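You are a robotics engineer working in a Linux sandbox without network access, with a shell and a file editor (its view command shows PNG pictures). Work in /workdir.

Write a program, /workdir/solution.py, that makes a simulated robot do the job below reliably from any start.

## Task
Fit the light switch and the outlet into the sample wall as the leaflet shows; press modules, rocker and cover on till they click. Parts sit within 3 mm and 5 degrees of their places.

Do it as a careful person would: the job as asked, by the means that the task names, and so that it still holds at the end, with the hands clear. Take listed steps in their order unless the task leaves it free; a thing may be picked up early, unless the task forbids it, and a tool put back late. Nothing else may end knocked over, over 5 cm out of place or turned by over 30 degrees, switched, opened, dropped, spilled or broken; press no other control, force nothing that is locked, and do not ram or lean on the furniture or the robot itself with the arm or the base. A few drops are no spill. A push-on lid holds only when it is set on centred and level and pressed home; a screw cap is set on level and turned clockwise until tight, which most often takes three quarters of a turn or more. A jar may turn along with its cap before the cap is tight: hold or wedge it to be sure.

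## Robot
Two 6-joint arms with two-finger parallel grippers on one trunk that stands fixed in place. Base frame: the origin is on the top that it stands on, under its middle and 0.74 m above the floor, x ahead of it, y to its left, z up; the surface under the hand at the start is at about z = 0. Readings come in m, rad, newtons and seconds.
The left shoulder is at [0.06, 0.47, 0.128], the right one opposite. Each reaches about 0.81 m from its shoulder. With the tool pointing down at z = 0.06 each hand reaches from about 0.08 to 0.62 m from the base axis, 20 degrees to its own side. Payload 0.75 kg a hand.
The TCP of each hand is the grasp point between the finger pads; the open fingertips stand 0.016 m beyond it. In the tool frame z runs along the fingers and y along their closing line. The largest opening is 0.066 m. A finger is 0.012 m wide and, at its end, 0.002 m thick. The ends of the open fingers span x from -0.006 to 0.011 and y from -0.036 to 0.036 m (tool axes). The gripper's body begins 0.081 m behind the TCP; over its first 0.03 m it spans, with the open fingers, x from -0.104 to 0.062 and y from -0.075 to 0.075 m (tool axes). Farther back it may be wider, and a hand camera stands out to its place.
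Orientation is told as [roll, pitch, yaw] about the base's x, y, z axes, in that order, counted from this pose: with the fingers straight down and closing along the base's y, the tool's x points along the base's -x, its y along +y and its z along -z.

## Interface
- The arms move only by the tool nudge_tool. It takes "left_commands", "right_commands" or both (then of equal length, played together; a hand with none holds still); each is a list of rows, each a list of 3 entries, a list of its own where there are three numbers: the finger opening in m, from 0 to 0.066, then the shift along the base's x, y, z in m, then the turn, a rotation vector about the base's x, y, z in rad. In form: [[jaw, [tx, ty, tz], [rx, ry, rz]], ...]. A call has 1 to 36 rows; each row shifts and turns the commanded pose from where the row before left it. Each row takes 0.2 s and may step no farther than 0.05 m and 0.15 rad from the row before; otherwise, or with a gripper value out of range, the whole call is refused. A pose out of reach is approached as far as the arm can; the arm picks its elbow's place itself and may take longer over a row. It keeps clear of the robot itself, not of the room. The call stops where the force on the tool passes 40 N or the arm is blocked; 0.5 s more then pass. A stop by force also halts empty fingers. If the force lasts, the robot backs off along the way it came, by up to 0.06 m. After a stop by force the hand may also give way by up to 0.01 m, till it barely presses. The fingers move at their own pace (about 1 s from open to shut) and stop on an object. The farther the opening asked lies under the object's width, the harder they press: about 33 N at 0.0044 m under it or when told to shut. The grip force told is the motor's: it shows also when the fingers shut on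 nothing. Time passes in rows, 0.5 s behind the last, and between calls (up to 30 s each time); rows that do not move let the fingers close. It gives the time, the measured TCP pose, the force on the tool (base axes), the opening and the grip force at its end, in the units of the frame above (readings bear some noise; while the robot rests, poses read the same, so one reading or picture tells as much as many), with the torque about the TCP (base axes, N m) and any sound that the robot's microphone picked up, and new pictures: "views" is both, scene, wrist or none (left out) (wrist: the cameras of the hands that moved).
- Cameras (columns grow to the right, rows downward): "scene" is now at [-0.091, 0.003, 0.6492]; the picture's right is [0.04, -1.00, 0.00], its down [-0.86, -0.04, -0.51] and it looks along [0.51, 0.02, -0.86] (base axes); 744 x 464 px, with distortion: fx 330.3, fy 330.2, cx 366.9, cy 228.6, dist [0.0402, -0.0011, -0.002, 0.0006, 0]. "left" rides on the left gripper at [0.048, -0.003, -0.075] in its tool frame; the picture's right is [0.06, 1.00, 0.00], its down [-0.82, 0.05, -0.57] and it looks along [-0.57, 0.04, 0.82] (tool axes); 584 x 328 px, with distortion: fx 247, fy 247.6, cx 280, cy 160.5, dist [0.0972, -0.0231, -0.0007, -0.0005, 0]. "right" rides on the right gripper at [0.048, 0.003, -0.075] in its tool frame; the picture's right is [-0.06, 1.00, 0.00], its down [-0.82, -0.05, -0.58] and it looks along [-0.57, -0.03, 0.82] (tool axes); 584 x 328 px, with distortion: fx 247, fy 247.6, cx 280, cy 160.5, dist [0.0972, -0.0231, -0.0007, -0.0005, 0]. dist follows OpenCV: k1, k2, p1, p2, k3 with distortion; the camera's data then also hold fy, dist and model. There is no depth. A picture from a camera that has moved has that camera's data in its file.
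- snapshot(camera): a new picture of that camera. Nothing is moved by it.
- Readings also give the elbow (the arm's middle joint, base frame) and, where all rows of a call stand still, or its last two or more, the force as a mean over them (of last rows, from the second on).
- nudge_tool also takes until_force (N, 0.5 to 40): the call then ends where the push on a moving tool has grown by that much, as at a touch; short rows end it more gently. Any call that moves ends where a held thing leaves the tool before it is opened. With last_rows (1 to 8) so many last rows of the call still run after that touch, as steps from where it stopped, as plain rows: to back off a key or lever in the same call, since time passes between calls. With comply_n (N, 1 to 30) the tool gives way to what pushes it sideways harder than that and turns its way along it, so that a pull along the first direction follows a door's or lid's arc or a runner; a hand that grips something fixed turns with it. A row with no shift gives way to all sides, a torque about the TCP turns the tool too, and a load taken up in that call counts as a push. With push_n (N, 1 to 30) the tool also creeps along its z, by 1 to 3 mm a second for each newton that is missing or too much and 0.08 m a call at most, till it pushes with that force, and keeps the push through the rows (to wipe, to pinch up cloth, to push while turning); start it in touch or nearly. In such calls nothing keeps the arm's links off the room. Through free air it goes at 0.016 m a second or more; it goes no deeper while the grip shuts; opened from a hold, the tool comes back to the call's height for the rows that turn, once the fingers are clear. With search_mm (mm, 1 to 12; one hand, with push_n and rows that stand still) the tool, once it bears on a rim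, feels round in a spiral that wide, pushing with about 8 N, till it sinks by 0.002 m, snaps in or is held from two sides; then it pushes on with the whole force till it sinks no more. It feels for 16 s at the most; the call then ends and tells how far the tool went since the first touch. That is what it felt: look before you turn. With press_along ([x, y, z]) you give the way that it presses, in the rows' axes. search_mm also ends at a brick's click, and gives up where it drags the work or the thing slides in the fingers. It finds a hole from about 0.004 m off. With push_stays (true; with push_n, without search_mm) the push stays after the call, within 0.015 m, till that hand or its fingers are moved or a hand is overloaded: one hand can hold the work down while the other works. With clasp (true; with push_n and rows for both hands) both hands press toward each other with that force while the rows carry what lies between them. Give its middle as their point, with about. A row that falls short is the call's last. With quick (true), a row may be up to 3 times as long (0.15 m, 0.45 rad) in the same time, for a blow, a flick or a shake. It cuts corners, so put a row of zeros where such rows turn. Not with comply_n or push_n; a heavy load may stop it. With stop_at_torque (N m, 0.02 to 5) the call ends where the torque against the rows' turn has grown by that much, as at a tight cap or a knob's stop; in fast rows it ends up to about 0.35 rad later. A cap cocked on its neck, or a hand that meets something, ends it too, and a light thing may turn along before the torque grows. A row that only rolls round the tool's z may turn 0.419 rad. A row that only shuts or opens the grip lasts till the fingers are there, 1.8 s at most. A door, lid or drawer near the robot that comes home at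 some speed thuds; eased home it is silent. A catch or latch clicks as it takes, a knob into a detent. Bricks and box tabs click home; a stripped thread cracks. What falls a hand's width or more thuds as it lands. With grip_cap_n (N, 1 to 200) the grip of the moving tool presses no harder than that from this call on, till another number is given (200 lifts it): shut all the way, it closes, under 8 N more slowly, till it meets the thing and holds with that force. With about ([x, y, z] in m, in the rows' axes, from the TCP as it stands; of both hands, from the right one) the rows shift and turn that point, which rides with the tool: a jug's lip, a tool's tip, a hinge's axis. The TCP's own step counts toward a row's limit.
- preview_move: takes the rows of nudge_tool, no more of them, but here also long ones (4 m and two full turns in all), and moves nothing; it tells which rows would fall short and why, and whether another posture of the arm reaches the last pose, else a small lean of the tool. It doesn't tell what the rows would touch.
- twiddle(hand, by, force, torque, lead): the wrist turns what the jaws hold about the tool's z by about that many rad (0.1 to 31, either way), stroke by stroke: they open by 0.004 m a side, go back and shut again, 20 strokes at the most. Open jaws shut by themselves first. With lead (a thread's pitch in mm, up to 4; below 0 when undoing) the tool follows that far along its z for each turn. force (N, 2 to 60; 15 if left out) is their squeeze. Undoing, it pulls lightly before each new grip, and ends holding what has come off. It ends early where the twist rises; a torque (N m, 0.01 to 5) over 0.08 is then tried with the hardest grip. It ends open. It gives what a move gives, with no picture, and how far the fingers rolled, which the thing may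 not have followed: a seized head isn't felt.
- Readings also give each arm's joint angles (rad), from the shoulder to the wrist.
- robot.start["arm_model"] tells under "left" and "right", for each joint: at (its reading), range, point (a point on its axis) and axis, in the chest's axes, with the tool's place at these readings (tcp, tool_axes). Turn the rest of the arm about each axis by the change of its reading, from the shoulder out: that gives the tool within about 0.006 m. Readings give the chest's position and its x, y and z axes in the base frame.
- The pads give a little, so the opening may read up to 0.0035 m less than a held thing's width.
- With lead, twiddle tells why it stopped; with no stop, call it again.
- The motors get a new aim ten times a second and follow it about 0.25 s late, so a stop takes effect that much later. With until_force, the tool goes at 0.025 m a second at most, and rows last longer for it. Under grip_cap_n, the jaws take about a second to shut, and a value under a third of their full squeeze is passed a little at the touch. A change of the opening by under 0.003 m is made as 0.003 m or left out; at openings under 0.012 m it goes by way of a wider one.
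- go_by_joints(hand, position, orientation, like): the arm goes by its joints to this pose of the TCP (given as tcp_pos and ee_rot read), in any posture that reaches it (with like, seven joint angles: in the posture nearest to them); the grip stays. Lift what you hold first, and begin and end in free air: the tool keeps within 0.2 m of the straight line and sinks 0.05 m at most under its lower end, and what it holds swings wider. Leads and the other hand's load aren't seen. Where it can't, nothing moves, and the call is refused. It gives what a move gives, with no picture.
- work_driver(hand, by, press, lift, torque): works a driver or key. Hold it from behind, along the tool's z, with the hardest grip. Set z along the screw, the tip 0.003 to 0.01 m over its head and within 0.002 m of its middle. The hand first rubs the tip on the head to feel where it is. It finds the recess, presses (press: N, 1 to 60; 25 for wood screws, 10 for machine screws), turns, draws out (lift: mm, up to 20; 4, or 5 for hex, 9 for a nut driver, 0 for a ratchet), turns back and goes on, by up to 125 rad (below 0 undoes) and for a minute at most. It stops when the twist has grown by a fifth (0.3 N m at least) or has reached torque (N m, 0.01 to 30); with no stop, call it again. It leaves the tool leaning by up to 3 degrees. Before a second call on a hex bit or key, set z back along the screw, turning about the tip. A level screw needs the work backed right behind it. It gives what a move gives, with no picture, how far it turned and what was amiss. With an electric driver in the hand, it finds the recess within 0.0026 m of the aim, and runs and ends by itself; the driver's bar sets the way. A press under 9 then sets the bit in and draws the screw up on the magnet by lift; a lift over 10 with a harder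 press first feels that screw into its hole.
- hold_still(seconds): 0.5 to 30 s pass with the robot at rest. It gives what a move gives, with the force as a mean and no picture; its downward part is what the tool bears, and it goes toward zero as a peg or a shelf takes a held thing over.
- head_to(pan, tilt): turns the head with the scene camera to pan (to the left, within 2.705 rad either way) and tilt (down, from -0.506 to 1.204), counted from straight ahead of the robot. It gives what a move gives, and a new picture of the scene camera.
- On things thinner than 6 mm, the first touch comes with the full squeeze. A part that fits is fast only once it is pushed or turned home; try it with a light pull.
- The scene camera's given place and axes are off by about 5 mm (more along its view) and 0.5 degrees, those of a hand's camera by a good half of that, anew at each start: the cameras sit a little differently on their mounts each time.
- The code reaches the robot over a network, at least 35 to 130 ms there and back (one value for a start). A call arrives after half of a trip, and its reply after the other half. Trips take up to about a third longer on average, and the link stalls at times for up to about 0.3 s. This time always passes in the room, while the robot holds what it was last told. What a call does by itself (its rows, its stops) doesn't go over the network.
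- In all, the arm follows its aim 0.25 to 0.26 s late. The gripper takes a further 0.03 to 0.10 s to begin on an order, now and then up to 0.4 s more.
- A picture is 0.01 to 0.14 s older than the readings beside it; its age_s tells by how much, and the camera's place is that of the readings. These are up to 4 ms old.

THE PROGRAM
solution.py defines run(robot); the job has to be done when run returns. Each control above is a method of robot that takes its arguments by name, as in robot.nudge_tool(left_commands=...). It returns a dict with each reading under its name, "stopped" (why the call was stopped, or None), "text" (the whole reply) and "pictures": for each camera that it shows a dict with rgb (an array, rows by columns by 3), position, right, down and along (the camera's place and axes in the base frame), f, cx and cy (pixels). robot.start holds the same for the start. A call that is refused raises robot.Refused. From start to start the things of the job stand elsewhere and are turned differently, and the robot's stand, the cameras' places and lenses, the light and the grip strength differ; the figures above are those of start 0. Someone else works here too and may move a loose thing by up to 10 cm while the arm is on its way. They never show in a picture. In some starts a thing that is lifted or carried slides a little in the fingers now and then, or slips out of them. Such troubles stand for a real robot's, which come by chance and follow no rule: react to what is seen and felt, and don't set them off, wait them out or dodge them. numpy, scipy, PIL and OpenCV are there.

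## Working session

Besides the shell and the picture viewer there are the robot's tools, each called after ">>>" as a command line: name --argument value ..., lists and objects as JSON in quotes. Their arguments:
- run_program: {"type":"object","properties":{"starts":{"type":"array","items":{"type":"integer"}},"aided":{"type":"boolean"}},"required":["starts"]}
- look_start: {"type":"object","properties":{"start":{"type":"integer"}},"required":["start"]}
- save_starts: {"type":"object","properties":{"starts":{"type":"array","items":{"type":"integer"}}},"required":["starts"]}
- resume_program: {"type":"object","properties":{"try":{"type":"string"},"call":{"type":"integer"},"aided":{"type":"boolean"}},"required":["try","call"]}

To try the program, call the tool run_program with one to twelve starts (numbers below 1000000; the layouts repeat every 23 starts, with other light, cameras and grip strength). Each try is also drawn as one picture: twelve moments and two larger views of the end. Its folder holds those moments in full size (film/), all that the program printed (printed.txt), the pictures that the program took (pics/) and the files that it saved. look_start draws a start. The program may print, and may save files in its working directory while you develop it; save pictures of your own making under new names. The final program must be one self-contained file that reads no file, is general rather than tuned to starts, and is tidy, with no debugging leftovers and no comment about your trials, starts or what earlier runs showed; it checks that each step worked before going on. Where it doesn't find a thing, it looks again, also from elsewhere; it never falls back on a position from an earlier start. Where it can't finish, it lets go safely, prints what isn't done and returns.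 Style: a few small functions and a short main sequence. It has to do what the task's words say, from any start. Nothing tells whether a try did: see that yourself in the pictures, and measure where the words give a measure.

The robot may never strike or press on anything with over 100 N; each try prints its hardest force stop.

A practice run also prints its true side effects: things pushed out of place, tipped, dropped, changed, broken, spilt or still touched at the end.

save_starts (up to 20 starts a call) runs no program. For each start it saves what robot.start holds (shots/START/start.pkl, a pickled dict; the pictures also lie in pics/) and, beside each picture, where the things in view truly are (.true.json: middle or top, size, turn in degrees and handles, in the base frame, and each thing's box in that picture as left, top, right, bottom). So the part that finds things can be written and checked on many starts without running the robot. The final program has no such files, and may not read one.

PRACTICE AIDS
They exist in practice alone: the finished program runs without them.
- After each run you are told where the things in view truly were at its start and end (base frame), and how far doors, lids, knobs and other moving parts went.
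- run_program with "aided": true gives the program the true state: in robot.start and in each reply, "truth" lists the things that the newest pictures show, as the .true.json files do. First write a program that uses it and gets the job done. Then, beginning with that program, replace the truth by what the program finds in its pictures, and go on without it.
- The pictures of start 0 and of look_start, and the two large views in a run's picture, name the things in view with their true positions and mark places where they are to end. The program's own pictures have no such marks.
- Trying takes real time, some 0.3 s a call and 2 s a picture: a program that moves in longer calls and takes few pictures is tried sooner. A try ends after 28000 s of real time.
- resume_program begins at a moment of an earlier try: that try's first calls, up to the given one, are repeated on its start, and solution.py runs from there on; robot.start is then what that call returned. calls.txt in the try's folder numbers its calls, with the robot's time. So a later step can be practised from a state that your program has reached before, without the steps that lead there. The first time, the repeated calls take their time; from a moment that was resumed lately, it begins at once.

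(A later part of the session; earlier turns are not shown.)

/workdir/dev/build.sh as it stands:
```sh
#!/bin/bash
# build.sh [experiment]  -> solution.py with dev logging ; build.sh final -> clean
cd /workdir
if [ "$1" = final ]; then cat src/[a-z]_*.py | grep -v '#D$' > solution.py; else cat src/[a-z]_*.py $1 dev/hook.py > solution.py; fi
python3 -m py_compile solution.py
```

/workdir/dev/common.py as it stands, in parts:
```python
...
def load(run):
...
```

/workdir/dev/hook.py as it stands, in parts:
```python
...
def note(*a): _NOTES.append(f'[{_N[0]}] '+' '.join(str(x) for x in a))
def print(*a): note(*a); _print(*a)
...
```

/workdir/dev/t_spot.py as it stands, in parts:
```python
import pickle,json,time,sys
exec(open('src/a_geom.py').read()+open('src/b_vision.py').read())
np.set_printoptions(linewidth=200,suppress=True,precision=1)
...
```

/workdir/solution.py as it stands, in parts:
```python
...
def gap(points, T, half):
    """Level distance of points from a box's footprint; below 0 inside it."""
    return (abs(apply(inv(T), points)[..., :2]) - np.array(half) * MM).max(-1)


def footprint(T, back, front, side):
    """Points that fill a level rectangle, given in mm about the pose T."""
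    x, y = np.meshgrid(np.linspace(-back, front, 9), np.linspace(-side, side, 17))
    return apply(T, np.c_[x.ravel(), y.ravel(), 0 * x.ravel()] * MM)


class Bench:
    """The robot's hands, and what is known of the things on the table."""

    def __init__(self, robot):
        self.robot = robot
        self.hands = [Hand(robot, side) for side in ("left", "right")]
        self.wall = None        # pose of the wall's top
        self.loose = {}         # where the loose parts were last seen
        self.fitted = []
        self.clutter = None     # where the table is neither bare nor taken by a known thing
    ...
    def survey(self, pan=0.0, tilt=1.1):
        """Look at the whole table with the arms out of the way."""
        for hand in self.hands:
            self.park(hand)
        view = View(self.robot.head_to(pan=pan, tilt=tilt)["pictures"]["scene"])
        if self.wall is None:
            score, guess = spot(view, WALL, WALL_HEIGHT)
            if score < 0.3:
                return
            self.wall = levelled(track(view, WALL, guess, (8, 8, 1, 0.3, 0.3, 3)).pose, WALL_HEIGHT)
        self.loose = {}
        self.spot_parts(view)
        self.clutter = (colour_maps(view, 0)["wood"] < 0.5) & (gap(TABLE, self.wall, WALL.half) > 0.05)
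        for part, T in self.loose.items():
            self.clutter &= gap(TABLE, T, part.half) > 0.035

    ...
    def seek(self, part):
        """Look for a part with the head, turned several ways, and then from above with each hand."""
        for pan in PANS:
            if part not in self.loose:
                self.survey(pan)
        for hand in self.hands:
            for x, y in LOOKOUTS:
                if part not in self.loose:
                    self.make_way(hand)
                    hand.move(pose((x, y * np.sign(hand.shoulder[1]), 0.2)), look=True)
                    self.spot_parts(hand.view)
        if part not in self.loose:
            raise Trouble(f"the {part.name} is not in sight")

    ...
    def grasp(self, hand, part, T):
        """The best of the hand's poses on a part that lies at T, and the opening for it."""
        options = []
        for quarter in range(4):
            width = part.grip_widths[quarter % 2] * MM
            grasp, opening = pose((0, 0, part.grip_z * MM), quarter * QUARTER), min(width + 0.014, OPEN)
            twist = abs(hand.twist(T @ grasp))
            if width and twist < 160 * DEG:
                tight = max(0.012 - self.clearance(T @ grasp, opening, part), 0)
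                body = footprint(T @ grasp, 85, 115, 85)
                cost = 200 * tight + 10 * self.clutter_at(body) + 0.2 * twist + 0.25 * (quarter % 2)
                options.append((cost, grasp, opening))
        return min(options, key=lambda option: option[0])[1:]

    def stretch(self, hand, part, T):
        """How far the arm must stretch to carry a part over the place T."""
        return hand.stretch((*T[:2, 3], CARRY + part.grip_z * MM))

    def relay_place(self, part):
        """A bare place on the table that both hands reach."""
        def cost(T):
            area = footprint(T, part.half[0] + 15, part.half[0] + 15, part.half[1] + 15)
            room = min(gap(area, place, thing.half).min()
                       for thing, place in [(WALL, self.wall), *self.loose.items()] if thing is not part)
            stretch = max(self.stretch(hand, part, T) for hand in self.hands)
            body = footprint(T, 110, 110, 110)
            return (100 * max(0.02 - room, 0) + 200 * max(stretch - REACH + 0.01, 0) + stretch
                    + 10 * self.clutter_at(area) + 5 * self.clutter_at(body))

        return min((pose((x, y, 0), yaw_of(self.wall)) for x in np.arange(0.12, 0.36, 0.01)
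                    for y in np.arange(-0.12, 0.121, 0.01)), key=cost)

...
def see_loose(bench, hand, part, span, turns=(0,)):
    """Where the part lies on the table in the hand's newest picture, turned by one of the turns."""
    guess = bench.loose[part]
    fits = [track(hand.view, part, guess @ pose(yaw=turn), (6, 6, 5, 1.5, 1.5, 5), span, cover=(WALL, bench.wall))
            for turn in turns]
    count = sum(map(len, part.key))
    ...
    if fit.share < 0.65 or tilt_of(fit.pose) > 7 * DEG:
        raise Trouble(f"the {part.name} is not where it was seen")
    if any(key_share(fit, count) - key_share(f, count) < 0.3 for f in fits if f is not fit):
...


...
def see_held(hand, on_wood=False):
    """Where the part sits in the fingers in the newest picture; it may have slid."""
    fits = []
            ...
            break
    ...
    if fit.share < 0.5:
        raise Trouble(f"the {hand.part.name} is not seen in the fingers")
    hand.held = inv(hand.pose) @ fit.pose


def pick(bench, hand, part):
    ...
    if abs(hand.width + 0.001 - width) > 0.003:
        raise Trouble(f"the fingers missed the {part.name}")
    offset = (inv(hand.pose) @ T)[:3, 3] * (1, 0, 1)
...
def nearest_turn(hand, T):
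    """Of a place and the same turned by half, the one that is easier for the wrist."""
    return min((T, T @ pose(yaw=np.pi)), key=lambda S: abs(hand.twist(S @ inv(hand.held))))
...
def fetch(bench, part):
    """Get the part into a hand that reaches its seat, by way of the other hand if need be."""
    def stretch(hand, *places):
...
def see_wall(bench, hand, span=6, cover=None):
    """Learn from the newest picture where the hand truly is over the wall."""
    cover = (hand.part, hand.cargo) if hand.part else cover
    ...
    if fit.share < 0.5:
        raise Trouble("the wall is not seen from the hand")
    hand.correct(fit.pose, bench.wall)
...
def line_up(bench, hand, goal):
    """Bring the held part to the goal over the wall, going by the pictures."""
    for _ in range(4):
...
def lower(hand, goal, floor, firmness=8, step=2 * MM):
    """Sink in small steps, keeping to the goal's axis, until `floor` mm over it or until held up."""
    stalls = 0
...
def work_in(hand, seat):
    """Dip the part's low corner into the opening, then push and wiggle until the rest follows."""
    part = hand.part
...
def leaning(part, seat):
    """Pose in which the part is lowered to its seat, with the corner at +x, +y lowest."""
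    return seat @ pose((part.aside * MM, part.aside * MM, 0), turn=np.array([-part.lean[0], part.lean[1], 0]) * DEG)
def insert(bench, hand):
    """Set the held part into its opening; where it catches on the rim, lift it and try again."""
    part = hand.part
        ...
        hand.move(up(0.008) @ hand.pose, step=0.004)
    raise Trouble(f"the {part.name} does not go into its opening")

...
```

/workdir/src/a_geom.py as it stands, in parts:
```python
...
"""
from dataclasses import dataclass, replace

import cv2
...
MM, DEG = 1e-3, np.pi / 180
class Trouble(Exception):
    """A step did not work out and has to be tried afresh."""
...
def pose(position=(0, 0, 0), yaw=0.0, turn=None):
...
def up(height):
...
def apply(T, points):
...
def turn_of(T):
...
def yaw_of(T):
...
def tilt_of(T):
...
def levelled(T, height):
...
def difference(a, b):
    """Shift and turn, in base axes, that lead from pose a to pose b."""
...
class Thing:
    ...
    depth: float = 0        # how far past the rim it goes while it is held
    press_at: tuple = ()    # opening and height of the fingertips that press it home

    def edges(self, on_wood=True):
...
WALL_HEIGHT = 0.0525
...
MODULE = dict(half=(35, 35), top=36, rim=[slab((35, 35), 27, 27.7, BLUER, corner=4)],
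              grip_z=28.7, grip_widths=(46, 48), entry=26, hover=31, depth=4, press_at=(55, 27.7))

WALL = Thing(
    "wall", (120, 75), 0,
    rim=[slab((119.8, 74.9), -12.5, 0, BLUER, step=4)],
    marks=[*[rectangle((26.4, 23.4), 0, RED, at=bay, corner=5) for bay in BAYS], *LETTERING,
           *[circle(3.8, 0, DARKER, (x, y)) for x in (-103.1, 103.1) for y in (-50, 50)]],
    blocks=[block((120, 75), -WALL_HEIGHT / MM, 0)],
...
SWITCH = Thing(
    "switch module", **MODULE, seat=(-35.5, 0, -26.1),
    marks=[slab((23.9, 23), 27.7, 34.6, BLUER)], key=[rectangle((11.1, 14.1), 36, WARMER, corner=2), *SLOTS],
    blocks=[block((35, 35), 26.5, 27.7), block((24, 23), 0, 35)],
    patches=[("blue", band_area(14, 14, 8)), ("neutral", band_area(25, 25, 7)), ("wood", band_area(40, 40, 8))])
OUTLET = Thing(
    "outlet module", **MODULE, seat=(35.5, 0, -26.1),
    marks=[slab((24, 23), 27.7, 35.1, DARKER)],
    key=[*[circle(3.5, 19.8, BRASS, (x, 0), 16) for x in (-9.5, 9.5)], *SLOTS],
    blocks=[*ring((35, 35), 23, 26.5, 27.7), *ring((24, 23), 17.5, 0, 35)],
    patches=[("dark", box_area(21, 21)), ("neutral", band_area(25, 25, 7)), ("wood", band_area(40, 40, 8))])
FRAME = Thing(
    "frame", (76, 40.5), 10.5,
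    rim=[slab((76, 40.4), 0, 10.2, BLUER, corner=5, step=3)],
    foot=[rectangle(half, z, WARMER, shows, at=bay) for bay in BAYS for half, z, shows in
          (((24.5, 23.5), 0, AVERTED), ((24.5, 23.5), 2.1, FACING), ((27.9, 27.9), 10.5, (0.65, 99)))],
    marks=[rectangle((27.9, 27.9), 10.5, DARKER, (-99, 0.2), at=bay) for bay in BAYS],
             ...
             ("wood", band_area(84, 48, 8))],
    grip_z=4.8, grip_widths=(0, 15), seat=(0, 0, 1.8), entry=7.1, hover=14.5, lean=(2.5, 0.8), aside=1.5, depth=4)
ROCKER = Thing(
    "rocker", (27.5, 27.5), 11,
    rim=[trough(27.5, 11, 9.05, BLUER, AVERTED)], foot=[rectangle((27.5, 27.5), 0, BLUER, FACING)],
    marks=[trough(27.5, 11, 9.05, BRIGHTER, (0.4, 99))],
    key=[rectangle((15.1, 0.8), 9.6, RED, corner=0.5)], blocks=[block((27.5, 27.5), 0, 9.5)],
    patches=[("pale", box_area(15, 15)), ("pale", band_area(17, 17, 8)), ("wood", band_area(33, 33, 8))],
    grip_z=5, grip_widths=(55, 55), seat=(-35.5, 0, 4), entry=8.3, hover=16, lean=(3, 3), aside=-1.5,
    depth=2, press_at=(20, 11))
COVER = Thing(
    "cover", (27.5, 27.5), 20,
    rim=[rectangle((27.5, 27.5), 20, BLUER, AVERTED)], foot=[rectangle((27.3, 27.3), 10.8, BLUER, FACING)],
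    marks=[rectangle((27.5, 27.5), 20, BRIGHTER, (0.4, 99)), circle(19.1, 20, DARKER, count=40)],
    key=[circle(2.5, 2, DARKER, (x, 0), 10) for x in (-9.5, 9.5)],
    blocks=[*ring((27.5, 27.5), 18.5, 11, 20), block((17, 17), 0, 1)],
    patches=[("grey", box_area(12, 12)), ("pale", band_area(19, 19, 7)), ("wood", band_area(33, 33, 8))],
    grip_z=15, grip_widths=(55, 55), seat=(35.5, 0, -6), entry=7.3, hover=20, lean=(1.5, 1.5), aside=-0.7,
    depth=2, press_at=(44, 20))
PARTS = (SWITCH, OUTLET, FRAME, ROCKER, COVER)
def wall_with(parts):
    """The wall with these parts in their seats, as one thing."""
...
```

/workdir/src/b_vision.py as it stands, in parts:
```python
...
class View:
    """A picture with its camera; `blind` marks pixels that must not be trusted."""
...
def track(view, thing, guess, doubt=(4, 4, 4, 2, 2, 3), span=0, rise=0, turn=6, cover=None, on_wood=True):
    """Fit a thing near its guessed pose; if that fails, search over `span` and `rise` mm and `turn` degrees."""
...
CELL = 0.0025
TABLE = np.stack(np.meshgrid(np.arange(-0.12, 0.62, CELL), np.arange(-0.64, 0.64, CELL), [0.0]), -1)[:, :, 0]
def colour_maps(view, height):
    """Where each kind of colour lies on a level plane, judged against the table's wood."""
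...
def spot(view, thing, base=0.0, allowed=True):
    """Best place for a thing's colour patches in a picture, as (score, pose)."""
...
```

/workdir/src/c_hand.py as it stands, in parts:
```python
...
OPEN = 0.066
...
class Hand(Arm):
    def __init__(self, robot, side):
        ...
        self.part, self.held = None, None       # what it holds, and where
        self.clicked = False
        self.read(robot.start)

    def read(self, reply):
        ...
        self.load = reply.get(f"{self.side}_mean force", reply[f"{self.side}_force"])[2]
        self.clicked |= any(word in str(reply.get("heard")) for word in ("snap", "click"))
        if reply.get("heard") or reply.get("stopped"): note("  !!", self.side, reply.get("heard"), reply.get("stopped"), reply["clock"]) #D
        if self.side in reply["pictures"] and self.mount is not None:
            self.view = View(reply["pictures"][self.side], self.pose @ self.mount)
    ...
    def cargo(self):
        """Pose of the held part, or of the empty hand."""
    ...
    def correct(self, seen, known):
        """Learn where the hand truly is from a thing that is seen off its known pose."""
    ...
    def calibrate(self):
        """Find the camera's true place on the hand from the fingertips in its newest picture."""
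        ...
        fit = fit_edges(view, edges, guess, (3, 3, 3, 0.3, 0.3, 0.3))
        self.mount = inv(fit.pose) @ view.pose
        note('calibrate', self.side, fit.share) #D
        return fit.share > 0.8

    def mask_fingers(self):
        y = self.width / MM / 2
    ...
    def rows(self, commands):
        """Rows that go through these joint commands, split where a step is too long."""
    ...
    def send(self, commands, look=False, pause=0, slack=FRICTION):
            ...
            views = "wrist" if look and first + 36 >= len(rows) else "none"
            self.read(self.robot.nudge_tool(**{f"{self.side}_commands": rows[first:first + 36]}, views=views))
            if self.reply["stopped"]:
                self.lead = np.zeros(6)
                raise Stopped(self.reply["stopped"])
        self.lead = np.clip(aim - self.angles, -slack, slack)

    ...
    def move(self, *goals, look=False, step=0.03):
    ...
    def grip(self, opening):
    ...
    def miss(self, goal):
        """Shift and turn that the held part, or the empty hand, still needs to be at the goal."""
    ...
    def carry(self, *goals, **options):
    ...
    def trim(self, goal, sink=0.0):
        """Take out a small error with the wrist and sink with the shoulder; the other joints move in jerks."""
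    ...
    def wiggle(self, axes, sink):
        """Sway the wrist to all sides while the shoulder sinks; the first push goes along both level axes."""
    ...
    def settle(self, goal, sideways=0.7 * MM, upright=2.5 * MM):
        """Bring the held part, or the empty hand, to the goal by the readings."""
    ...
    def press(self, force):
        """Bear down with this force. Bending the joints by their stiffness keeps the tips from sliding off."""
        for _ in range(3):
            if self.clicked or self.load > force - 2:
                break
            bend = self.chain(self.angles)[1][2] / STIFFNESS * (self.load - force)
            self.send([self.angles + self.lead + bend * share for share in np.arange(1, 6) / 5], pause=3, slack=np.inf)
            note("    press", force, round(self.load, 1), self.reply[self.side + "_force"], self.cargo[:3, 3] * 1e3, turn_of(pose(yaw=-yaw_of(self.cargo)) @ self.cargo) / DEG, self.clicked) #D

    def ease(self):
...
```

```bash
cd /workdir && cp -r src /tmp/src_022
python3 - <<'E'
import re
p='src/a_geom.py'; s=open(p).read()
s=s.replace('''    press_at: tuple = ()    # opening and height of the fingertips that press it home
''','''    room: float = 11        # how far the fingers may open beside it in its seat
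    press_at: tuple = ()    # opening and height of the fingertips that press it till it clicks
''')
s=s.replace("grip_z=28.7, grip_widths=(46, 48), entry=26, hover=31, depth=4, press_at=(55, 27.7))","grip_z=28.4, grip_widths=(46, 48), entry=26, hover=31, depth=4)")
s=s.replace('''"switch module", **MODULE, seat=(-35.5, 0, -26.1),''','''"switch module", **MODULE, seat=(-35.5, 0, -26.1), press_at=(2, 36),''')
s=s.replace('''"outlet module", **MODULE, seat=(35.5, 0, -26.1),''','''"outlet module", **MODULE, seat=(35.5, 0, -26.1), press_at=(2, 19.8),''')
s=s.replace("seat=(0, 0, 1.8), entry=7.1, hover=14.5, lean=(2.5, 0.8), aside=1.5, depth=4)","seat=(0, 0, 1.8), entry=7.1, hover=14.5, lean=(2, 0.5), aside=1.3,\n    depth=4, room=4)")
s=s.replace("grip_z=5, grip_widths=(55, 55), seat=(-35.5, 0, 4)","grip_z=4.5, grip_widths=(55, 55), seat=(-35.5, 0, 4)")
s=s.replace('''    grip_z=15, grip_widths=(55, 55), seat=(35.5, 0, -6), entry=7.3, hover=20, lean=(1.5, 1.5), aside=-0.7,
    depth=2, press_at=(44, 20))''','''    grip_z=13.5, grip_widths=(55, 55), seat=(35.5, 0, -6), entry=7.3, hover=20, depth=1.5, press_at=(44, 20))''')
open(p,'w').write(s)

p='src/c_hand.py'; s=open(p).read()
s=s.replace('''        self.clicked = False
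''','''        self.clicks = 0                         # catches heard to take, less those heard to let go
''')
s=s.replace('''        self.clicked |= any(word in str(reply.get("heard")) for word in ("snap", "click"))
''','''        self.clicks += str(reply.get("heard")).count("snap") - str(reply.get("heard")).count("pop")
''')
s=s.replace('''            self.read(self.robot.nudge_tool(**{f"{self.side}_commands": rows[first:first + 36]}, views=views))
            if self.reply["stopped"]:''','''            try:
                self.read(self.robot.nudge_tool(**{f"{self.side}_commands": rows[first:first + 36]}, views=views))
            except self.robot.Refused as refusal:
                raise Trouble(f"a move was refused: {refusal}")
            if self.reply["stopped"]:''')
s=s.replace('''        for _ in range(3):
            if self.clicked or self.load > force - 2:
                break''','''        clicks = self.clicks
        for _ in range(3):
            if self.clicks > clicks or self.load > force - 2:
                break''')
s=s.replace("/ DEG, self.clicked) #D","/ DEG, self.clicks) #D")
s=s.replace('''        self.mount = inv(fit.pose) @ view.pose
        note('calibrate', self.side, fit.share) #D
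        return fit.share > 0.8
''','''        note('calibrate', self.side, fit.share) #D
        if fit.share > 0.8:
            self.mount = inv(fit.pose) @ view.pose
''')
open(p,'w').write(s)
E
cat > src/d_bench.py <<'E'

# ---------------------------------------------------------------- the table

REACH = 0.588           # greatest stretch at which an arm still works well
TRAVEL = 0.11           # height of the empty fingertips on their way
CARRY = 0.085           # height of a part's foot on its way
QUARTER = np.pi / 2
PANS = (0.0, 0.6, -0.6)
LOOKOUTS = ((0.32, 0.08), (0.17, 0.15), (0.3, 0.3))     # of the left hand; the right one's are opposite


def gap(points, T, half):
    """Level distance of points from a box's footprint; below 0 inside it."""
    return (abs(apply(inv(T), points)[..., :2]) - np.array(half) * MM).max(-1)


def footprint(T, back, front, side):
    """Points that fill a level rectangle, given in mm about the pose T."""
    x, y = np.meshgrid(np.linspace(-back, front, 9), np.linspace(-side, side, 17))
    return apply(T, np.c_[x.ravel(), y.ravel(), 0 * x.ravel()] * MM)


def lookouts(hand):
    return [pose((x, y * np.sign(hand.shoulder[1]), 0.2)) for x, y in LOOKOUTS]


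def on_table(T):
    return T[2, 3] < 0.02


class Bench:
    """The robot's hands, and what is known of the things on the table."""

    def __init__(self, robot):
        self.robot = robot
        self.hands = [Hand(robot, side) for side in ("left", "right")]
        self.wall = None        # pose of the wall's top
        self.loose = {}         # where the loose parts were last seen
        self.misses = {part: [] for part in PARTS}      # where they were looked for in vain
        self.handled = set()
        self.fitted = []        # parts in their seats
        self.silent = []        # of these, the ones that would not click
        self.clutter = None     # where the table is neither bare nor taken by a known thing

    @property
    def clicks_due(self):
        expected = sum(bool(part.press_at) and part not in self.silent for part in self.fitted)
        return expected > sum(hand.clicks for hand in self.hands)

    def seat(self, part):
        return self.wall @ pose(np.array(part.seat) * MM)

    def obstacles(self, part):
        """All known things but this part, with their poses."""
        things = [(WALL, self.wall), *self.loose.items(), *[(other, self.seat(other)) for other in self.fitted]]
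        return [(thing, T) for thing, T in things if thing is not part]

    def park(self, hand):
        rest = pose((0.3, 0.85 * hand.shoulder[1], 0.24))
        if norm(hand.miss(rest)[:3]) > 0.04:
            hand.move(levelled(hand.pose, max(hand.pose[2, 3], TRAVEL)), rest)

    def other(self, hand):
        return self.hands[1 - self.hands.index(hand)]

    def make_way(self, hand):
        self.park(self.other(hand))

    def survey(self, pan=0.0):
        """Look at the whole table with the arms out of the way."""
        for hand in self.hands:
            self.park(hand)
        view = View(self.robot.head_to(pan=pan, tilt=1.1)["pictures"]["scene"])
        if self.wall is None:
            score, guess = spot(view, WALL, WALL_HEIGHT)
            if score < 0.3:
                return
            self.wall = levelled(track(view, WALL, guess, (8, 8, 1, 0.3, 0.3, 3)).pose, WALL_HEIGHT)
        self.loose = {}
        self.spot_parts(view)
        self.clutter = (colour_maps(view, 0)["wood"] < 0.5) & (gap(TABLE, self.wall, WALL.half) > 0.05)
        for part, T in self.loose.items():
            self.clutter &= gap(TABLE, T, part.half) > 0.035

    def spot_parts(self, view):
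        """Note the missing parts that this picture shows on the table, but not where one was missed twice."""
        beside_wall = gap(TABLE, self.wall, WALL.half) > 0.015
        for part in PARTS:
            if part not in self.fitted and part not in self.loose:
                misses = sum(gap(TABLE, T, (20, 20)) < 0 for T in self.misses[part])
                score, T = spot(view, part, allowed=beside_wall & (misses < 2))
                note("spot", part.name, round(float(score), 2), T is not None and T[:2, 3] * 1e3) #D
                if score > 0.4:
                    self.loose[part] = T

    def clutter_at(self, points):
        cells = np.clip((points - TABLE[0, 0])[:, :2] / CELL, 0, np.array(TABLE.shape[1::-1]) - 1).astype(int)
        return self.clutter[cells[:, 1], cells[:, 0]].mean()

    def clearance(self, T, opening, part):
        """Level gap between the fingers at pose T and the things beside a part."""
        gaps = []
        for thing, place in self.obstacles(part):
            depth = (place[2, 3] - T[2, 3]) / MM + thing.top
            if depth > -2:
                fingers = footprint(T, 5 + 0.2 * depth, 5 + 0.35 * depth, opening / MM / 2 + 2 + 0.45 * depth)
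                gaps.append(gap(fingers, place, thing.half).min())
        return min(gaps, default=1.0)

    def grasp(self, hand, part, T):
        """The best of the hand's poses on a part that lies at T, and the opening for it."""
        options = []
        for quarter in range(4):
            width = part.grip_widths[quarter % 2] * MM
            grasp, opening = pose((0, 0, part.grip_z * MM), quarter * QUARTER), min(width + 0.014, OPEN)
            twist = abs(hand.twist(T @ grasp))
            if width and twist < 160 * DEG:
                tight = max(0.012 - self.clearance(T @ grasp, opening, part), 0)
                body = footprint(T @ grasp, 85, 115, 85)
                cost = 200 * tight + 10 * self.clutter_at(body) + 0.2 * twist + 0.25 * (quarter % 2)
                options.append((cost, grasp, opening))
        return min(options, key=lambda option: option[0])[1:]

    def way_out(self, part, T):
        """Shift that draws a part from under the wall's overhang, if it lies there."""
        outline = footprint(T, part.half[0], part.half[0], part.half[1])
        if not on_table(T) or gap(outline, self.wall, WALL.half).min() > 0.007:
            return np.zeros(3)
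        local = apply(inv(self.wall), outline)
        shifts = [side * self.wall[:3, axis] * (WALL.half[axis] * MM + 0.01 - (side * local[:, axis]).min())
                  for axis in (0, 1) for side in (1, -1)]
        return min(shifts, key=norm)

    def stretch(self, hand, part, T):
        """How far the arm must stretch to carry a part over the place T."""
        return hand.stretch((*T[:2, 3], CARRY + part.grip_z * MM))

    def nearest_hand(self, part, *places):
        return min(self.hands, key=lambda hand: max(self.stretch(hand, part, T) for T in places))

    def relay_place(self, part):
        """A bare place on the table that both hands reach."""
        def cost(T):
            area = footprint(T, part.half[0] + 15, part.half[0] + 15, part.half[1] + 15)
            room = min(gap(area, place, thing.half).min() for thing, place in self.obstacles(part))
            stretch = max(self.stretch(hand, part, T) for hand in self.hands)
            body = footprint(T, 110, 110, 110)
            return (100 * max(0.02 - room, 0) + 200 * max(stretch - REACH + 0.01, 0) + stretch
                    + 10 * self.clutter_at(area) + 5 * self.clutter_at(body))

        return min((pose((x, y, 0), yaw_of(self.wall)) for x in np.arange(0.12, 0.36, 0.01)
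                    for y in np.arange(-0.12, 0.121, 0.01)), key=cost)
E
cat > src/e_steps.py <<'E'

# ---------------------------------------------------------------- looking

def key_share(fit, part):
    count = sum(map(len, part.key))
    return fit.found[-count:].sum() / max(fit.seen[-count:].sum(), 8)


def see_wall(bench, hand, span=6, cover=None):
    """Learn from the newest picture where the hand truly is over the wall."""
    cover = (hand.part, hand.cargo) if hand.part else cover
    doubt = (8, 8, 6, 2.5, 2.5, 4) if span > 6 else (2, 2, 2, 0.7, 0.7, 1)
    wall = wall_with([part for part in bench.fitted if not cover or part is not cover[0]])
    fit = track(hand.view, wall, bench.wall, doubt, span, cover=cover)
    note("  wall", round(fit.share, 2), fit.seen.sum(), difference(bench.wall, fit.pose) * U, fit.spread * U) #D
    if fit.share < 0.5:
        raise Trouble("the wall is not seen from the hand")
    hand.correct(fit.pose, bench.wall)
    hand.wall_error = hand.error


def see_loose(bench, hand, part, span, turns=(0,)):
    """Where the part lies in the hand's newest picture, turned by one of the turns."""
    guess = bench.loose.pop(part)
    low = on_table(guess)
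    doubt, cover = ((6, 6, 5, 1.5, 1.5, 5), (WALL, bench.wall)) if low else ((6, 6, 5, 4, 4, 5), None)
    fits = [track(hand.view, part, guess @ pose(yaw=turn), doubt, span, cover=cover, on_wood=low) for turn in turns]
    fit = max(fits, key=lambda f: f.share + key_share(f, part))
    note("  see", part.name, [(round(float(f.share), 2), round(float(key_share(f, part)), 2)) for f in fits], difference(guess, fit.pose) * U) #D
    clear = all(key_share(fit, part) - key_share(f, part) > 0.3 for f in fits if f is not fit)
    if fit.share < (0.65 if low else 0.55) or not clear:
        bench.misses[part].append(guess)
        raise Trouble(f"the {part.name} is not where it was seen")
    bench.loose[part] = fit.pose
    if low and tilt_of(fit.pose) < 7 * DEG:
        bench.loose[part] = levelled(fit.pose, 0)
        hand.correct(fit.pose, bench.loose[part])
    return bench.loose[part]


def see_held(hand, on_wood=False):
    """Where the part sits in the fingers in the newest picture; it may have slid."""
    fits = []
    for lean in (0, 8, -8):
        guess = hand.pose @ pose(turn=(0, lean * DEG, 0)) @ hand.held
        fits.append(track(hand.view, hand.part, guess, (1.5, 1.5, 2, 2, 2, 1.5), 4, 8, 2, on_wood=on_wood))
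        if fits[-1].share > 0.7:
            break
    fit = max(fits, key=lambda f: f.share)
    note("  held", round(fit.share, 2), difference(hand.held, inv(hand.pose) @ fit.pose) * U, (inv(hand.pose) @ fit.pose)[:3, 3] * 1e3) #D
    if fit.share < 0.5:
        raise Trouble(f"the {hand.part.name} is not seen in the fingers")
    hand.held = inv(hand.pose) @ fit.pose


def overlook(bench, hand):
    """Look at the whole wall with the empty hand."""
    side = np.sign(hand.shoulder[1])
    bench.make_way(hand)
    hand.opening = OPEN
    if hand.wall_error is not None:
        hand.error = hand.wall_error
    hand.move(levelled(hand.pose, max(hand.pose[2, 3], TRAVEL)),
              bench.wall @ pose((-0.1 * side, 0, 0.075), np.pi * (side < 0)), look=True)
    see_wall(bench, hand, span=26)


def search_wall(bench, part):
    """Look for a part that has fallen onto the wall."""
    hand = bench.nearest_hand(part, bench.wall)
    overlook(bench, hand)


def seek(bench, part):
    """Look for a part with the head, turned several ways, and then from above with each hand."""
    for pan in PANS:
        if part not in bench.loose:
            bench.survey(pan)
        if part not in bench.loose and part in bench.handled and pan == 0:
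            search_wall(bench, part)
    for hand in bench.hands:
        for lookout in lookouts(hand):
            if part not in bench.loose:
                bench.make_way(hand)
                hand.move(lookout, look=True)
                bench.spot_parts(hand.view)
    if part not in bench.loose:
        bench.misses[part].clear()
        raise Trouble(f"the {part.name} is not in sight")


def prepare(bench):
    """Find the wall, and let each hand learn where its camera sits and the way to the wall."""
    for hand in bench.hands:
        for lookout in [None, *lookouts(hand)[::-1]]:
            if hand.mount is None:
                if lookout is not None:
                    hand.move(lookout, look=True)
                hand.calibrate()
        if hand.mount is None:
            raise Trouble(f"the {hand.side} camera does not show the fingertips")
    bench.wall = None
    for pan in PANS:
        if bench.wall is None:
            bench.survey(pan)
    if bench.wall is None:
        raise Trouble("the wall is not in sight")
    for hand in bench.hands:
        overlook(bench, hand)


# ---------------------------------------------------------------- picking

def inspect(bench, hand, part):
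    """Take a close look at a loose part, from another height after each miss."""
    T = bench.loose[part]
    grasp = bench.grasp(hand, part, T)[0]
    distance = (0.07, 0.09, 0.055)[len(bench.misses[part]) % 3]
    above = levelled(T @ grasp @ pose((-0.01, 0, 0)), T[2, 3] + part.top * MM + distance)
    hand.opening = OPEN
    hand.move(levelled(hand.pose, max(hand.pose[2, 3], TRAVEL)), levelled(above, max(above[2, 3], TRAVEL)), above,
              look=True)
    return see_loose(bench, hand, part, 26, (0, QUARTER) if part.key else (0,))


def pick(bench, hand, part):
    bench.make_way(hand)
    T = inspect(bench, hand, part)
    grasp, hand.opening = bench.grasp(hand, part, T)
    over = pose((0, 0, (part.top - part.grip_z + 9) * MM))
    hand.move(levelled(T @ grasp @ over, hand.pose[2, 3]), T @ grasp @ over, look=True)
    T = see_loose(bench, hand, part, 10)
    hand.settle(T @ grasp @ over, 1 * MM, 4 * MM)
    hand.move(T @ grasp @ up(0.002), step=0.005, look=True)
    T = see_loose(bench, hand, part, 4)
    hand.settle(T @ grasp, 1.5 * MM, 1.2 * MM)
    hand.grip(0)
    width = part.grip_widths[round(yaw_of(grasp) / QUARTER) % 2] * MM
    note("  width", hand.width, width, hand.miss(T @ grasp) * U) #D
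    if abs(hand.width + 0.001 - width) > 0.003:
        raise Trouble(f"the fingers missed the {part.name}")
    hand.part, hand.held = part, pose((inv(hand.pose) @ T)[:3, 3] * (1, 0, 1), -yaw_of(grasp))
    del bench.loose[part]
    bench.handled.add(part)
    way_out = bench.way_out(part, T)
    note("  way out", way_out * 1e3) #D
    drawn = [pose(way_out + (0, 0, 0.002)) @ hand.pose] if way_out.any() else []
    hand.move(*drawn, pose(way_out + (0, 0, 0.02)) @ hand.pose, step=0.01, look=True)
    see_held(hand, on_wood=on_table(T))


def let_go(hand, room=11):
    """Take the load off, open the fingers by `room` mm and draw them straight up."""
    hand.ease()
    hand.part = None
    hand.grip(hand.width + room * MM)
    hand.move(up(0.015) @ hand.pose, step=0.008)


def nearest_turn(hand, T):
    """Of a place and the same turned by half, the one that is easier for the wrist."""
    return min((T, T @ pose(yaw=np.pi)), key=lambda S: abs(hand.twist(S @ inv(hand.held))))


def put_down(bench, hand):
    """Set the held part on the table where both hands reach it."""
    part = hand.part
    place = nearest_turn(hand, bench.relay_place(part))
    hand.carry(levelled(hand.cargo, CARRY), up(CARRY) @ place, up(0.022) @ place)
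    lower(hand, place, -15, firmness=5, step=4 * MM)
    let_go(hand)
    bench.loose[part] = place


def fetch(bench, part):
    """Get the part into a hand that reaches its seat, by way of the other hand if need be."""
    seek(bench, part)
    places = bench.loose[part], bench.seat(part)
    hand = bench.nearest_hand(part, *places)
    note("fetch", part.name, hand.side, [round(bench.stretch(hand, part, T), 3) for T in places], hand.reply["clock"]) #D
    if max(bench.stretch(hand, part, T) for T in places) > REACH:
        giver, hand = (bench.nearest_hand(part, T) for T in places)
        if giver is not hand:
            pick(bench, giver, part)
            put_down(bench, giver)
    pick(bench, hand, part)
    return hand


# ---------------------------------------------------------------- fitting

def height(hand, seat):
    return -hand.miss(seat)[2] / MM


def line_up(bench, hand, goal):
    """Bring the held part to the goal over the wall, going by the pictures."""
    for _ in range(4):
        hand.settle(goal, 1.2 * MM)
        hand.look()
        see_held(hand)
        see_wall(bench, hand)
        note("    off", hand.miss(goal) * U) #D
        if norm(hand.miss(goal)[:2]) < 2 * MM and abs(height(hand, goal)) < 3.5:
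            break
    hand.settle(goal, 0.6 * MM, 4 * MM)


def lower(hand, goal, floor, firmness=8, step=2 * MM):
    """Sink in small steps, keeping to the goal's axis, until `floor` mm over it or until held up."""
    stalls = 0
    while height(hand, goal) > floor and stalls < (2 if hand.load > firmness else 7):
        before = height(hand, goal)
        hand.trim(goal, sink=step)
        stalls = stalls + 1 if before - height(hand, goal) < 0.5 else 0
        note("    lower", hand.miss(goal) * U, hand.reply[hand.side + "_force"], round(hand.lead[1] * 1e3)) #D


def leaning(part, seat):
    """Pose in which the part is lowered to its seat, with the corner at +x, +y lowest."""
    return seat @ pose((part.aside * MM, part.aside * MM, 0), turn=np.array([-part.lean[0], part.lean[1], 0]) * DEG)


def work_in(hand, seat):
    """Dip the part's low corner into the opening, then push and wiggle until the rest follows."""
    part = hand.part
    inside = part.entry - part.depth
    lower(hand, leaning(part, seat), part.entry + 1.3 if part.aside else inside, firmness=3)
    if height(hand, seat) > inside:
        hand.trim(seat)
    for _ in range(8):
        if height(hand, seat) <= inside or hand.load > 9:
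            break
        hand.wiggle(seat[:2, :2] * (-1 if part is FRAME else 1), sink=1.5 * MM)
        note("    wiggle", (inv(seat) @ hand.cargo)[:3, 3] * 1e3, turn_of(inv(seat) @ hand.cargo) / DEG, hand.reply[hand.side + "_force"], round(hand.lead[1] * 1e3)) #D
    return height(hand, seat) < part.entry - part.depth / 2


def insert(bench, hand):
    """Set the held part into its opening; where it catches on the rim, lift it and try again."""
    part = hand.part
    seat = nearest_turn(hand, bench.seat(part))
    start = up(part.hover * MM) @ leaning(part, seat)
    hand.carry(levelled(hand.cargo, max(hand.cargo[2, 3], CARRY)))
    hand.error = hand.wall_error
    hand.carry(levelled(seat, CARRY), look=True)
    see_held(hand)
    see_wall(bench, hand, span=12)
    for _ in range(5):
        hand.carry(start, step=0.006)
        line_up(bench, hand, start)
        if work_in(hand, seat):
            return seat
        note("CAUGHT", part.name, hand.miss(seat) * U) #D
        hand.ease()
        hand.move(up(0.008) @ hand.pose, step=0.004)
    raise Trouble(f"the {part.name} does not go into its opening")


def press_home(bench, hand, seat):
    """Go down until held up, then press ever harder while a click is due."""
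    lower(hand, seat, -3)
    with suppress(Stopped):
        for force in range(10, 36, 5):
            if bench.clicks_due:
                hand.press(force)


def place(bench, part):
    """Bring the part to its seat; a module is pressed home while it is still held."""
    hand = fetch(bench, part)
    seat = insert(bench, hand)
    if part in (SWITCH, OUTLET):
        hand.carry(up(0.004) @ seat, step=0.005)
    bench.fitted.append(part)
    if part in (SWITCH, OUTLET):
        press_home(bench, hand, seat)
    let_go(hand, part.room)


def check(bench, part):
    """See from above that the part lies in its seat, and give the hand that looked."""
    seat = bench.seat(part)
    hand = min(bench.hands, key=lambda h: norm(h.miss(seat)[:2]) > 0.06 and bench.stretch(h, part, seat))
    if norm(hand.miss(seat)[:2]) > 0.06:
        overlook(bench, hand)
    hand.opening = OPEN
    for distance in (0.05, 0.07):
        hand.move(levelled(hand.pose, WALL_HEIGHT + distance), pose(seat[:3, 3] * (1, 1, 0), yaw_of(hand.pose))
                  @ up(WALL_HEIGHT + distance), look=True)
        see_wall(bench, hand, span=8, cover=(part, seat))
        fit = track(hand.view, replace(part, foot=()), seat, (3, 3, 4, 3, 3, 3), span=6, rise=8, on_wood=False)
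        off = difference(seat, fit.pose)
        note("  check", part.name, round(fit.share, 2), off * U, fit.spread * U) #D
        if fit.share > 0.55 and norm(off[:2]) < 2.5 * MM and off[2] < part.entry * MM / 2 and norm(off[3:]) < 2.8 * DEG:
            return hand
    bench.fitted.remove(part)
    if fit.share > 0.55:
        bench.loose[part] = fit.pose
    raise Trouble(f"the {part.name} is not in its seat")


def press_on(bench, hand, part):
    """Press on a fitted part with the fingertips."""
    top = pose(bench.seat(part)[:3, 3], yaw_of(hand.pose)) @ up(part.press_at[1] * MM)
    hand.opening = part.press_at[0] * MM
    hand.move(levelled(top, hand.pose[2, 3]))
    hand.settle(up((part.top - part.press_at[1] + 9) * MM) @ top, 1 * MM, 2.5 * MM)
    press_home(bench, hand, top)
    hand.ease()
    hand.move(levelled(hand.pose, WALL_HEIGHT + 0.04), step=0.01)


def fit_part(bench, part):
    """Fit a part and press it till it clicks, and with it any that has come loose again."""
    if part not in bench.fitted:
        place(bench, part)
    if part is FRAME or bench.clicks_due:
        hand = check(bench, part)
        uppermost = {other.seat[0]: other for other in bench.fitted if other.press_at}.values()
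        for other in 2 * sorted(uppermost, key=lambda other: other is not part):
            if bench.clicks_due:
                press_on(bench, hand, other)
    if bench.clicks_due:
        bench.silent.append(part)
    note("FITTED", part.name, bench.clicks_due, [hand.clicks for hand in bench.hands]) #D


# ---------------------------------------------------------------- the job

def free_hands(bench):
    """Put down what is still held, and raise the open hands."""
    for hand in bench.hands:
        if hand.part:
            hand.grip(0)
        if hand.part and hand.part not in bench.fitted and hand.width > 0.008:
            put_down(bench, hand)
        elif hand.part or hand.pose[2, 3] < CARRY:
            if hand.part: note("DROPPED", hand.part.name, hand.cargo[:3, 3] * 1e3) #D
            let_go(hand, hand.part.room if hand.part else 4)
            hand.move(levelled(hand.pose, max(hand.pose[2, 3], TRAVEL)))


def persist(bench, step, *arguments):
    """Do a step, beginning afresh with free hands after each trouble; tell whether it worked."""
    for _ in range(8):
        try:
            free_hands(bench)
            step(bench, *arguments)
            return True
        except Trouble as trouble:
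            print(f"Trouble: {trouble}")
    return False


def withdraw(bench):
    for hand in bench.hands:
        bench.park(hand)


def run(robot):
    bench = Bench(robot)
    done = []
    if persist(bench, prepare):
        done = list(takewhile(lambda part: persist(bench, fit_part, part), PARTS))
    persist(bench, withdraw)
    undone = [part.name for part in PARTS if part not in done or part in bench.silent]
    print("Not fitted or not clicked home: " + ", ".join(undone) if undone else "All parts are fitted and home.")
E
python3 - <<'E'
p='/workdir/src/a_geom.py'; s=open(p).read()
s=s.replace("from dataclasses import dataclass, replace\n","from contextlib import suppress\nfrom dataclasses import dataclass, replace\nfrom itertools import takewhile\n")
open(p,'w').write(s)
E
dev/build.sh; cat > dev/sum.sh <<'E'
#!/bin/bash
# sum.sh RUN -> short account of each try
for d in /workdir/runs/$1_*; do echo "== $(basename $d) $(grep -c '^' $d/calls.txt) calls $(tail -1 $d/calls.txt | cut -d' ' -f2)s $(tail -1 $d/notes.txt | cut -d' ' -f2-)"; grep -h "Trouble\|CAUGHT\|DROPPED\|!! .* None [a-z]\|pop\|thud\|Not fitted\|Error" $d/notes.txt $( [ -s $d/notes.txt ] || echo $d/printed.txt) | cut -c1-${W:-130}; done
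E
chmod +x dev/sum.sh
```

```text
(no output)
```

```bash
cd /workdir && python3 - <<'E'
p='/workdir/src/e_steps.py'; s=open(p).read()
a=s.index("def check(bench, part):"); b=s.index("    if bench.clicks_due:\n        bench.silent.append")
s=s[:a]+'''def look_at_seat(bench, part, distance):
    """Bring an empty hand over a fitted part, see where it truly is, and give that hand."""
    seat, hand = bench.seat(part), bench.worker
    if bench.stretch(hand, part, seat) > REACH and hand is not bench.nearest_hand(part, seat):
        hand = bench.worker = bench.other(hand)
        overlook(bench, hand)
    above = pose((*seat[:2, 3], WALL_HEIGHT + distance), yaw_of(hand.pose))
    hand.opening = OPEN
    hand.move(levelled(hand.pose, above[2, 3]), above, look=True)
    see_wall(bench, hand, span=8, cover=(part, seat))
    return hand


def check_seat(bench, part):
    """Make sure that the part lies in its seat; if not, it counts as loose again."""
    seat = bench.seat(part)
    for distance in (0.05, 0.07):
        view = look_at_seat(bench, part, distance).view
        fit = track(view, replace(part, foot=()), seat, (3, 3, 4, 3, 3, 3), span=6, rise=8, on_wood=False)
        off = difference(seat, fit.pose)
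        note("  check", part.name, round(fit.share, 2), off * U, fit.spread * U) #D
        if fit.share > 0.55 and norm(off[:2]) < 2.5 * MM and off[2] < part.entry * MM / 2 and norm(off[3:]) < 2.8 * DEG:
            return
    bench.fitted.remove(part)
    if fit.share > 0.55:
        bench.loose[part] = fit.pose
    raise Trouble(f"the {part.name} is not in its seat")


def press_on(bench, part):
    """Press on a fitted part with the fingertips."""
    hand = look_at_seat(bench, part, 0.04)
    top = pose(bench.seat(part)[:3, 3], yaw_of(hand.pose)) @ up(part.press_at[1] * MM)
    hand.opening = part.press_at[0] * MM
    hand.settle(up((part.top - part.press_at[1] + 9) * MM) @ top, 1 * MM, 2.5 * MM)
    press_home(bench, hand, top)
    hand.ease()
    hand.move(levelled(hand.pose, WALL_HEIGHT + 0.045), step=0.01)


def fit_part(bench, part):
    """Fit a part and press it till it clicks, and with it any that has come loose again."""
    if part not in bench.fitted:
        place(bench, part)
    if part is FRAME or bench.clicks_due:
        check_seat(bench, part)
    uppermost = {other.seat[0]: other for other in bench.fitted if other.press_at}.values()
    for other in 2 * sorted(uppermost, key=lambda other: other is not part):
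        if bench.clicks_due:
            press_on(bench, other)
'''+s[b:]
s=s.replace('''    hand = fetch(bench, part)
    seat = insert''','''    hand = bench.worker = fetch(bench, part)
    seat = insert''')
s=s.replace("hand.move(up(0.015) @ hand.pose, step=0.008)","hand.move(up(0.038) @ hand.pose, step=0.008)")
open(p,'w').write(s)
p='/workdir/src/d_bench.py'; s=open(p).read()
s=s.replace('''        self.wall = None        # pose''','''        self.worker = None      # the hand that was last at work on the wall
        self.wall = None        # pose''')
open(p,'w').write(s)
E
dev/build.sh; cat > dev/t3.py <<'E'
# finger clearance and way out for the true part places of all layouts
from common import *
names={'double frame':FRAME,'switch module':SWITCH,'outlet module':OUTLET,'switch rocker':ROCKER,'outlet cover':COVER}
for n in range(23):
    start=pickle.load(open(f'/workdir/shots/{n}/start.pkl','rb'))
    rb=types.SimpleNamespace(start=start); b=Bench(rb)
    v=View(start['pictures']['scene']); sc,g=spot(v,WALL,WALL_HEIGHT); b.wall=levelled(track(v,WALL,g,(8,8,1,.3,.3,3)).pose,WALL_HEIGHT)
    b.clutter=np.zeros(TABLE.shape[:2],bool)
    for f in glob.glob(f'/workdir/shots/{n}/pics/*.true.json'):
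        for t in json.load(open(f))['things']:
            if t['name'] in names: b.loose[names[t['name']]]=pose((*t['centre'][:2],0),t['yaw']*DEG)
    out=[]
    for p in PARTS:
        if p not in b.loose: out.append(p.name[:2]+' ??'); continue
        T=b.loose[p]; h=b.nearest_hand(p,T,b.seat(p)); rel=max(b.stretch(h,p,S) for S in (T,b.seat(p)))>REACH
        if rel: h=b.nearest_hand(p,T)
        g,o=b.grasp(h,p,T)
        out.append(f"{p.name[:2]} {h.side[0]}{'R' if rel else ' '} s{b.stretch(h,p,T):.2f} c{min(b.clearance(T@g,o,p)*1e3,99):3.0f} w{norm(b.way_out(p,T))*1e3:2.0f}")
        del b.loose[p]
    print(n,' | '.join(out))
E
cd dev && python3 t3.py
```

```text
0 sw l  s0.54 c 52 w 0 | ou r  s0.44 c 26 w 0 | fr l  s0.29 c 99 w 0 | ro rR s0.28 c 96 w 0 | co r  s0.35 c 94 w 0
1 sw l  s0.43 c 89 w 0 | ou r  s0.36 c 92 w 0 | fr lR s0.33 c 99 w 0 | ro r  s0.30 c 57 w 0 | co r  s0.41 c 99 w 0
2 sw l  s0.46 c 13 w19 | ou r  s0.53 c 63 w 0 | fr l  s0.33 c 99 w 0 | ro rR s0.27 c 60 w 0 | co r  s0.32 c 99 w 0
3 sw l  s0.46 c 98 w 0 | ou r  s0.45 c 72 w 0 | fr lR s0.35 c 81 w 0 | ro r  s0.46 c 40 w 0 | co r  s0.37 c 99 w 0
4 sw l  s0.44 c 99 w 0 | ou r  s0.35 c 85 w 0 | fr lR s0.37 c 53 w 0 | ro r  s0.33 c 89 w 0 | co r  s0.29 c 99 w 0
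5 sw l  s0.48 c 26 w 0 | ou rR s0.46 c 99 w 0 | fr l  s0.29 c 99 w 0 | ro rR s0.38 c 99 w 0 | co rR s0.37 c 99 w 0
6 sw l  s0.46 c 87 w 0 | ou r  s0.45 c 77 w 0 | fr l  s0.28 c 60 w 0 | ro rR s0.41 c 39 w 0 | co r  s0.32 c 99 w 0
7 sw r  s0.44 c 60 w 0 | ou r  s0.38 c 85 w 0 | fr l  s0.38 c 99 w 0 | ro l  s0.57 c-11 w21 | co r  s0.26 c 99 w 0
8 sw l  s0.46 c 83 w 0 | ou r  s0.44 c 95 w 0 | fr l  s0.30 c 69 w 0 | ro rR s0.38 c 94 w 0 | co r  s0.28 c 99 w 0
9 sw l  s0.33 c 99 w 0 | ou r  s0.29 c 78 w 0 | fr l  s0.32 c 93 w 0 | ro r  s0.53 c-15 w19 | co r  s0.37 c 52 w 0
10 sw l  s0.46 c 67 w 0 | ou r  s0.37 c 99 w 0 | fr lR s0.33 c 99 w 0 | ro r  s0.36 c 45 w 0 | co r  s0.30 c 64 w 0
11 sw l  s0.39 c 99 w 0 | ou r  s0.37 c 95 w 0 | fr l  s0.29 c 99 w 0 | ro r  s0.24 c 28 w 0 | co r  s0.32 c 30 w 0
12 sw l  s0.40 c 99 w 0 | ou r  s0.39 c 99 w 0 | fr l  s0.29 c 98 w 0 | ro r  s0.24 c 99 w 0 | co r  s0.38 c 27 w 0
13 sw l  s0.45 c 92 w 0 | ou r  s0.36 c 99 w 0 | fr lR s0.36 c 68 w 0 | ro r  s0.39 c 34 w 0 | co r  s0.30 c 61 w 0
14 sw l  s0.48 c 51 w 0 | ou r  s0.33 c 32 w 0 | fr lR s0.31 c 99 w 0 | ro r  s0.48 c 48 w 0 | co r  s0.38 c 99 w 0
15 sw l  s0.41 c 99 w 0 | ou rR s0.40 c 99 w 0 | fr l  s0.28 c 99 w 0 | ro rR s0.51 c 65 w 0 | co rR s0.38 c 99 w 0
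16 sw l  s0.44 c 69 w 0 | ou r  s0.43 c 99 w 0 | fr l  s0.27 c 99 w 0 | ro rR s0.34 c 99 w 0 | co r  s0.28 c 99 w 0
17 sw l  s0.42 c 38 w 0 | ou r  s0.46 c 29 w 0 | fr lR s0.33 c 99 w 0 | ro r  s0.41 c 27 w 0 | co r  s0.28 c 99 w 0
18 sw l  s0.33 c 44 w 0 | ou l  s0.43 c 41 w 0 | fr l  s0.28 c 99 w 0 | ro rR s0.33 c 99 w 0 | co r  s0.47 c 32 w 0
19 sw l  s0.48 c 52 w 0 | ou r  s0.41 c 65 w 0 | fr lR s0.35 c 71 w 0 | ro r  s0.34 c 28 w 0 | co r  s0.30 c 98 w 0
20 sw l  s0.46 c 91 w 0 | ou r  s0.41 c 91 w 0 | fr lR s0.36 c 75 w 0 | ro r  s0.34 c 37 w 0 | co r  s0.24 c 99 w 0
21 sw l  s0.48 c 73 w 0 | ou r  s0.39 c 24 w 0 | fr lR s0.31 c 99 w 0 | ro r  s0.33 c 29 w 0 | co r  s0.38 c 99 w 0
22 sw l  s0.52 c 27 w 4 | ou r  s0.44 c 46 w 0 | fr lR s0.32 c 99 w 0 | ro r  s0.35 c 11 w 0 | co r  s0.26 c 71 w 0
```

```bash
cd /workdir/dev && cat > t4.py <<'E'
from common import *
names={'double frame':FRAME,'switch module':SWITCH,'outlet module':OUTLET,'switch rocker':ROCKER,'outlet cover':COVER}
ims=[]
for n in (7,9):
    start=pickle.load(open(f'/workdir/shots/{n}/start.pkl','rb'))
    v=View(start['pictures']['scene']); sc,g=spot(v,WALL,WALL_HEIGHT); W=levelled(track(v,WALL,g,(8,8,1,.3,.3,3)).pose,WALL_HEIGHT)
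    print(n,'wall',W[:2,3]*1e3,yaw_of(W)/DEG)
    for f in glob.glob(f'/workdir/shots/{n}/pics/*scene.true.json'):
        for t in json.load(open(f))['things']:
            T=pose((*t['centre'][:2],0),t['yaw']*DEG); print('  ',t['name'],t['centre'],t['size'],(inv(W)@T)[:2,3]*1e3,round(yaw_of(inv(W)@T)/DEG))
    ims.append(cv2.resize(start['pictures']['scene']['rgb'][40:330,150:600,::-1].astype(np.uint8),None,fx=1.5,fy=1.5))
cv2.imwrite('a.png',np.hstack(ims))
E
python3 t4.py
```

```text
7 wall [250.87   0.01] -90.17732945338837
   double frame [0.356, 0.316, 0.005] [0.152, 0.081, 0.01] [-316.31  104.15] 126
   switch module [0.095, -0.075, 0.018] [0.07, 0.07, 0.036] [  75.49 -155.64] 100
   outlet module [0.262, -0.223, 0.018] [0.07, 0.07, 0.036] [222.98  11.82] 174
   switch rocker [0.351, 0.019, 0.005] [0.055, 0.055, 0.01] [-19.3  100.07] 114
   outlet cover [0.206, -0.355, 0.01] [0.055, 0.055, 0.02] [355.15 -43.77] 34
   switch and outlet leaflet [0.529, -0.058, 0.133] [0.42, 0.193, 0.265] [ 57.15 278.31] -2
9 wall [200.19 -50.83] -90.44780667637502
   double frame [0.079, 0.207, 0.005] [0.152, 0.081, 0.01] [-256.87 -123.2 ] 150
   switch module [0.221, 0.261, 0.018] [0.07, 0.07, 0.036] [-311.98   18.37] 150
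   outlet module [0.066, -0.263, 0.018] [0.07, 0.07, 0.036] [ 213.22 -132.53] 85
   switch rocker [0.305, -0.031, 0.005] [0.055, 0.055, 0.01] [-20.64 104.65] -145
   outlet cover [0.3, -0.256, 0.01] [0.055, 0.055, 0.02] [204.39 101.41] -16
   switch and outlet leaflet [0.47, -0.07, 0.133] [0.42, 0.193, 0.265] [ 17.06 269.95] 3
```

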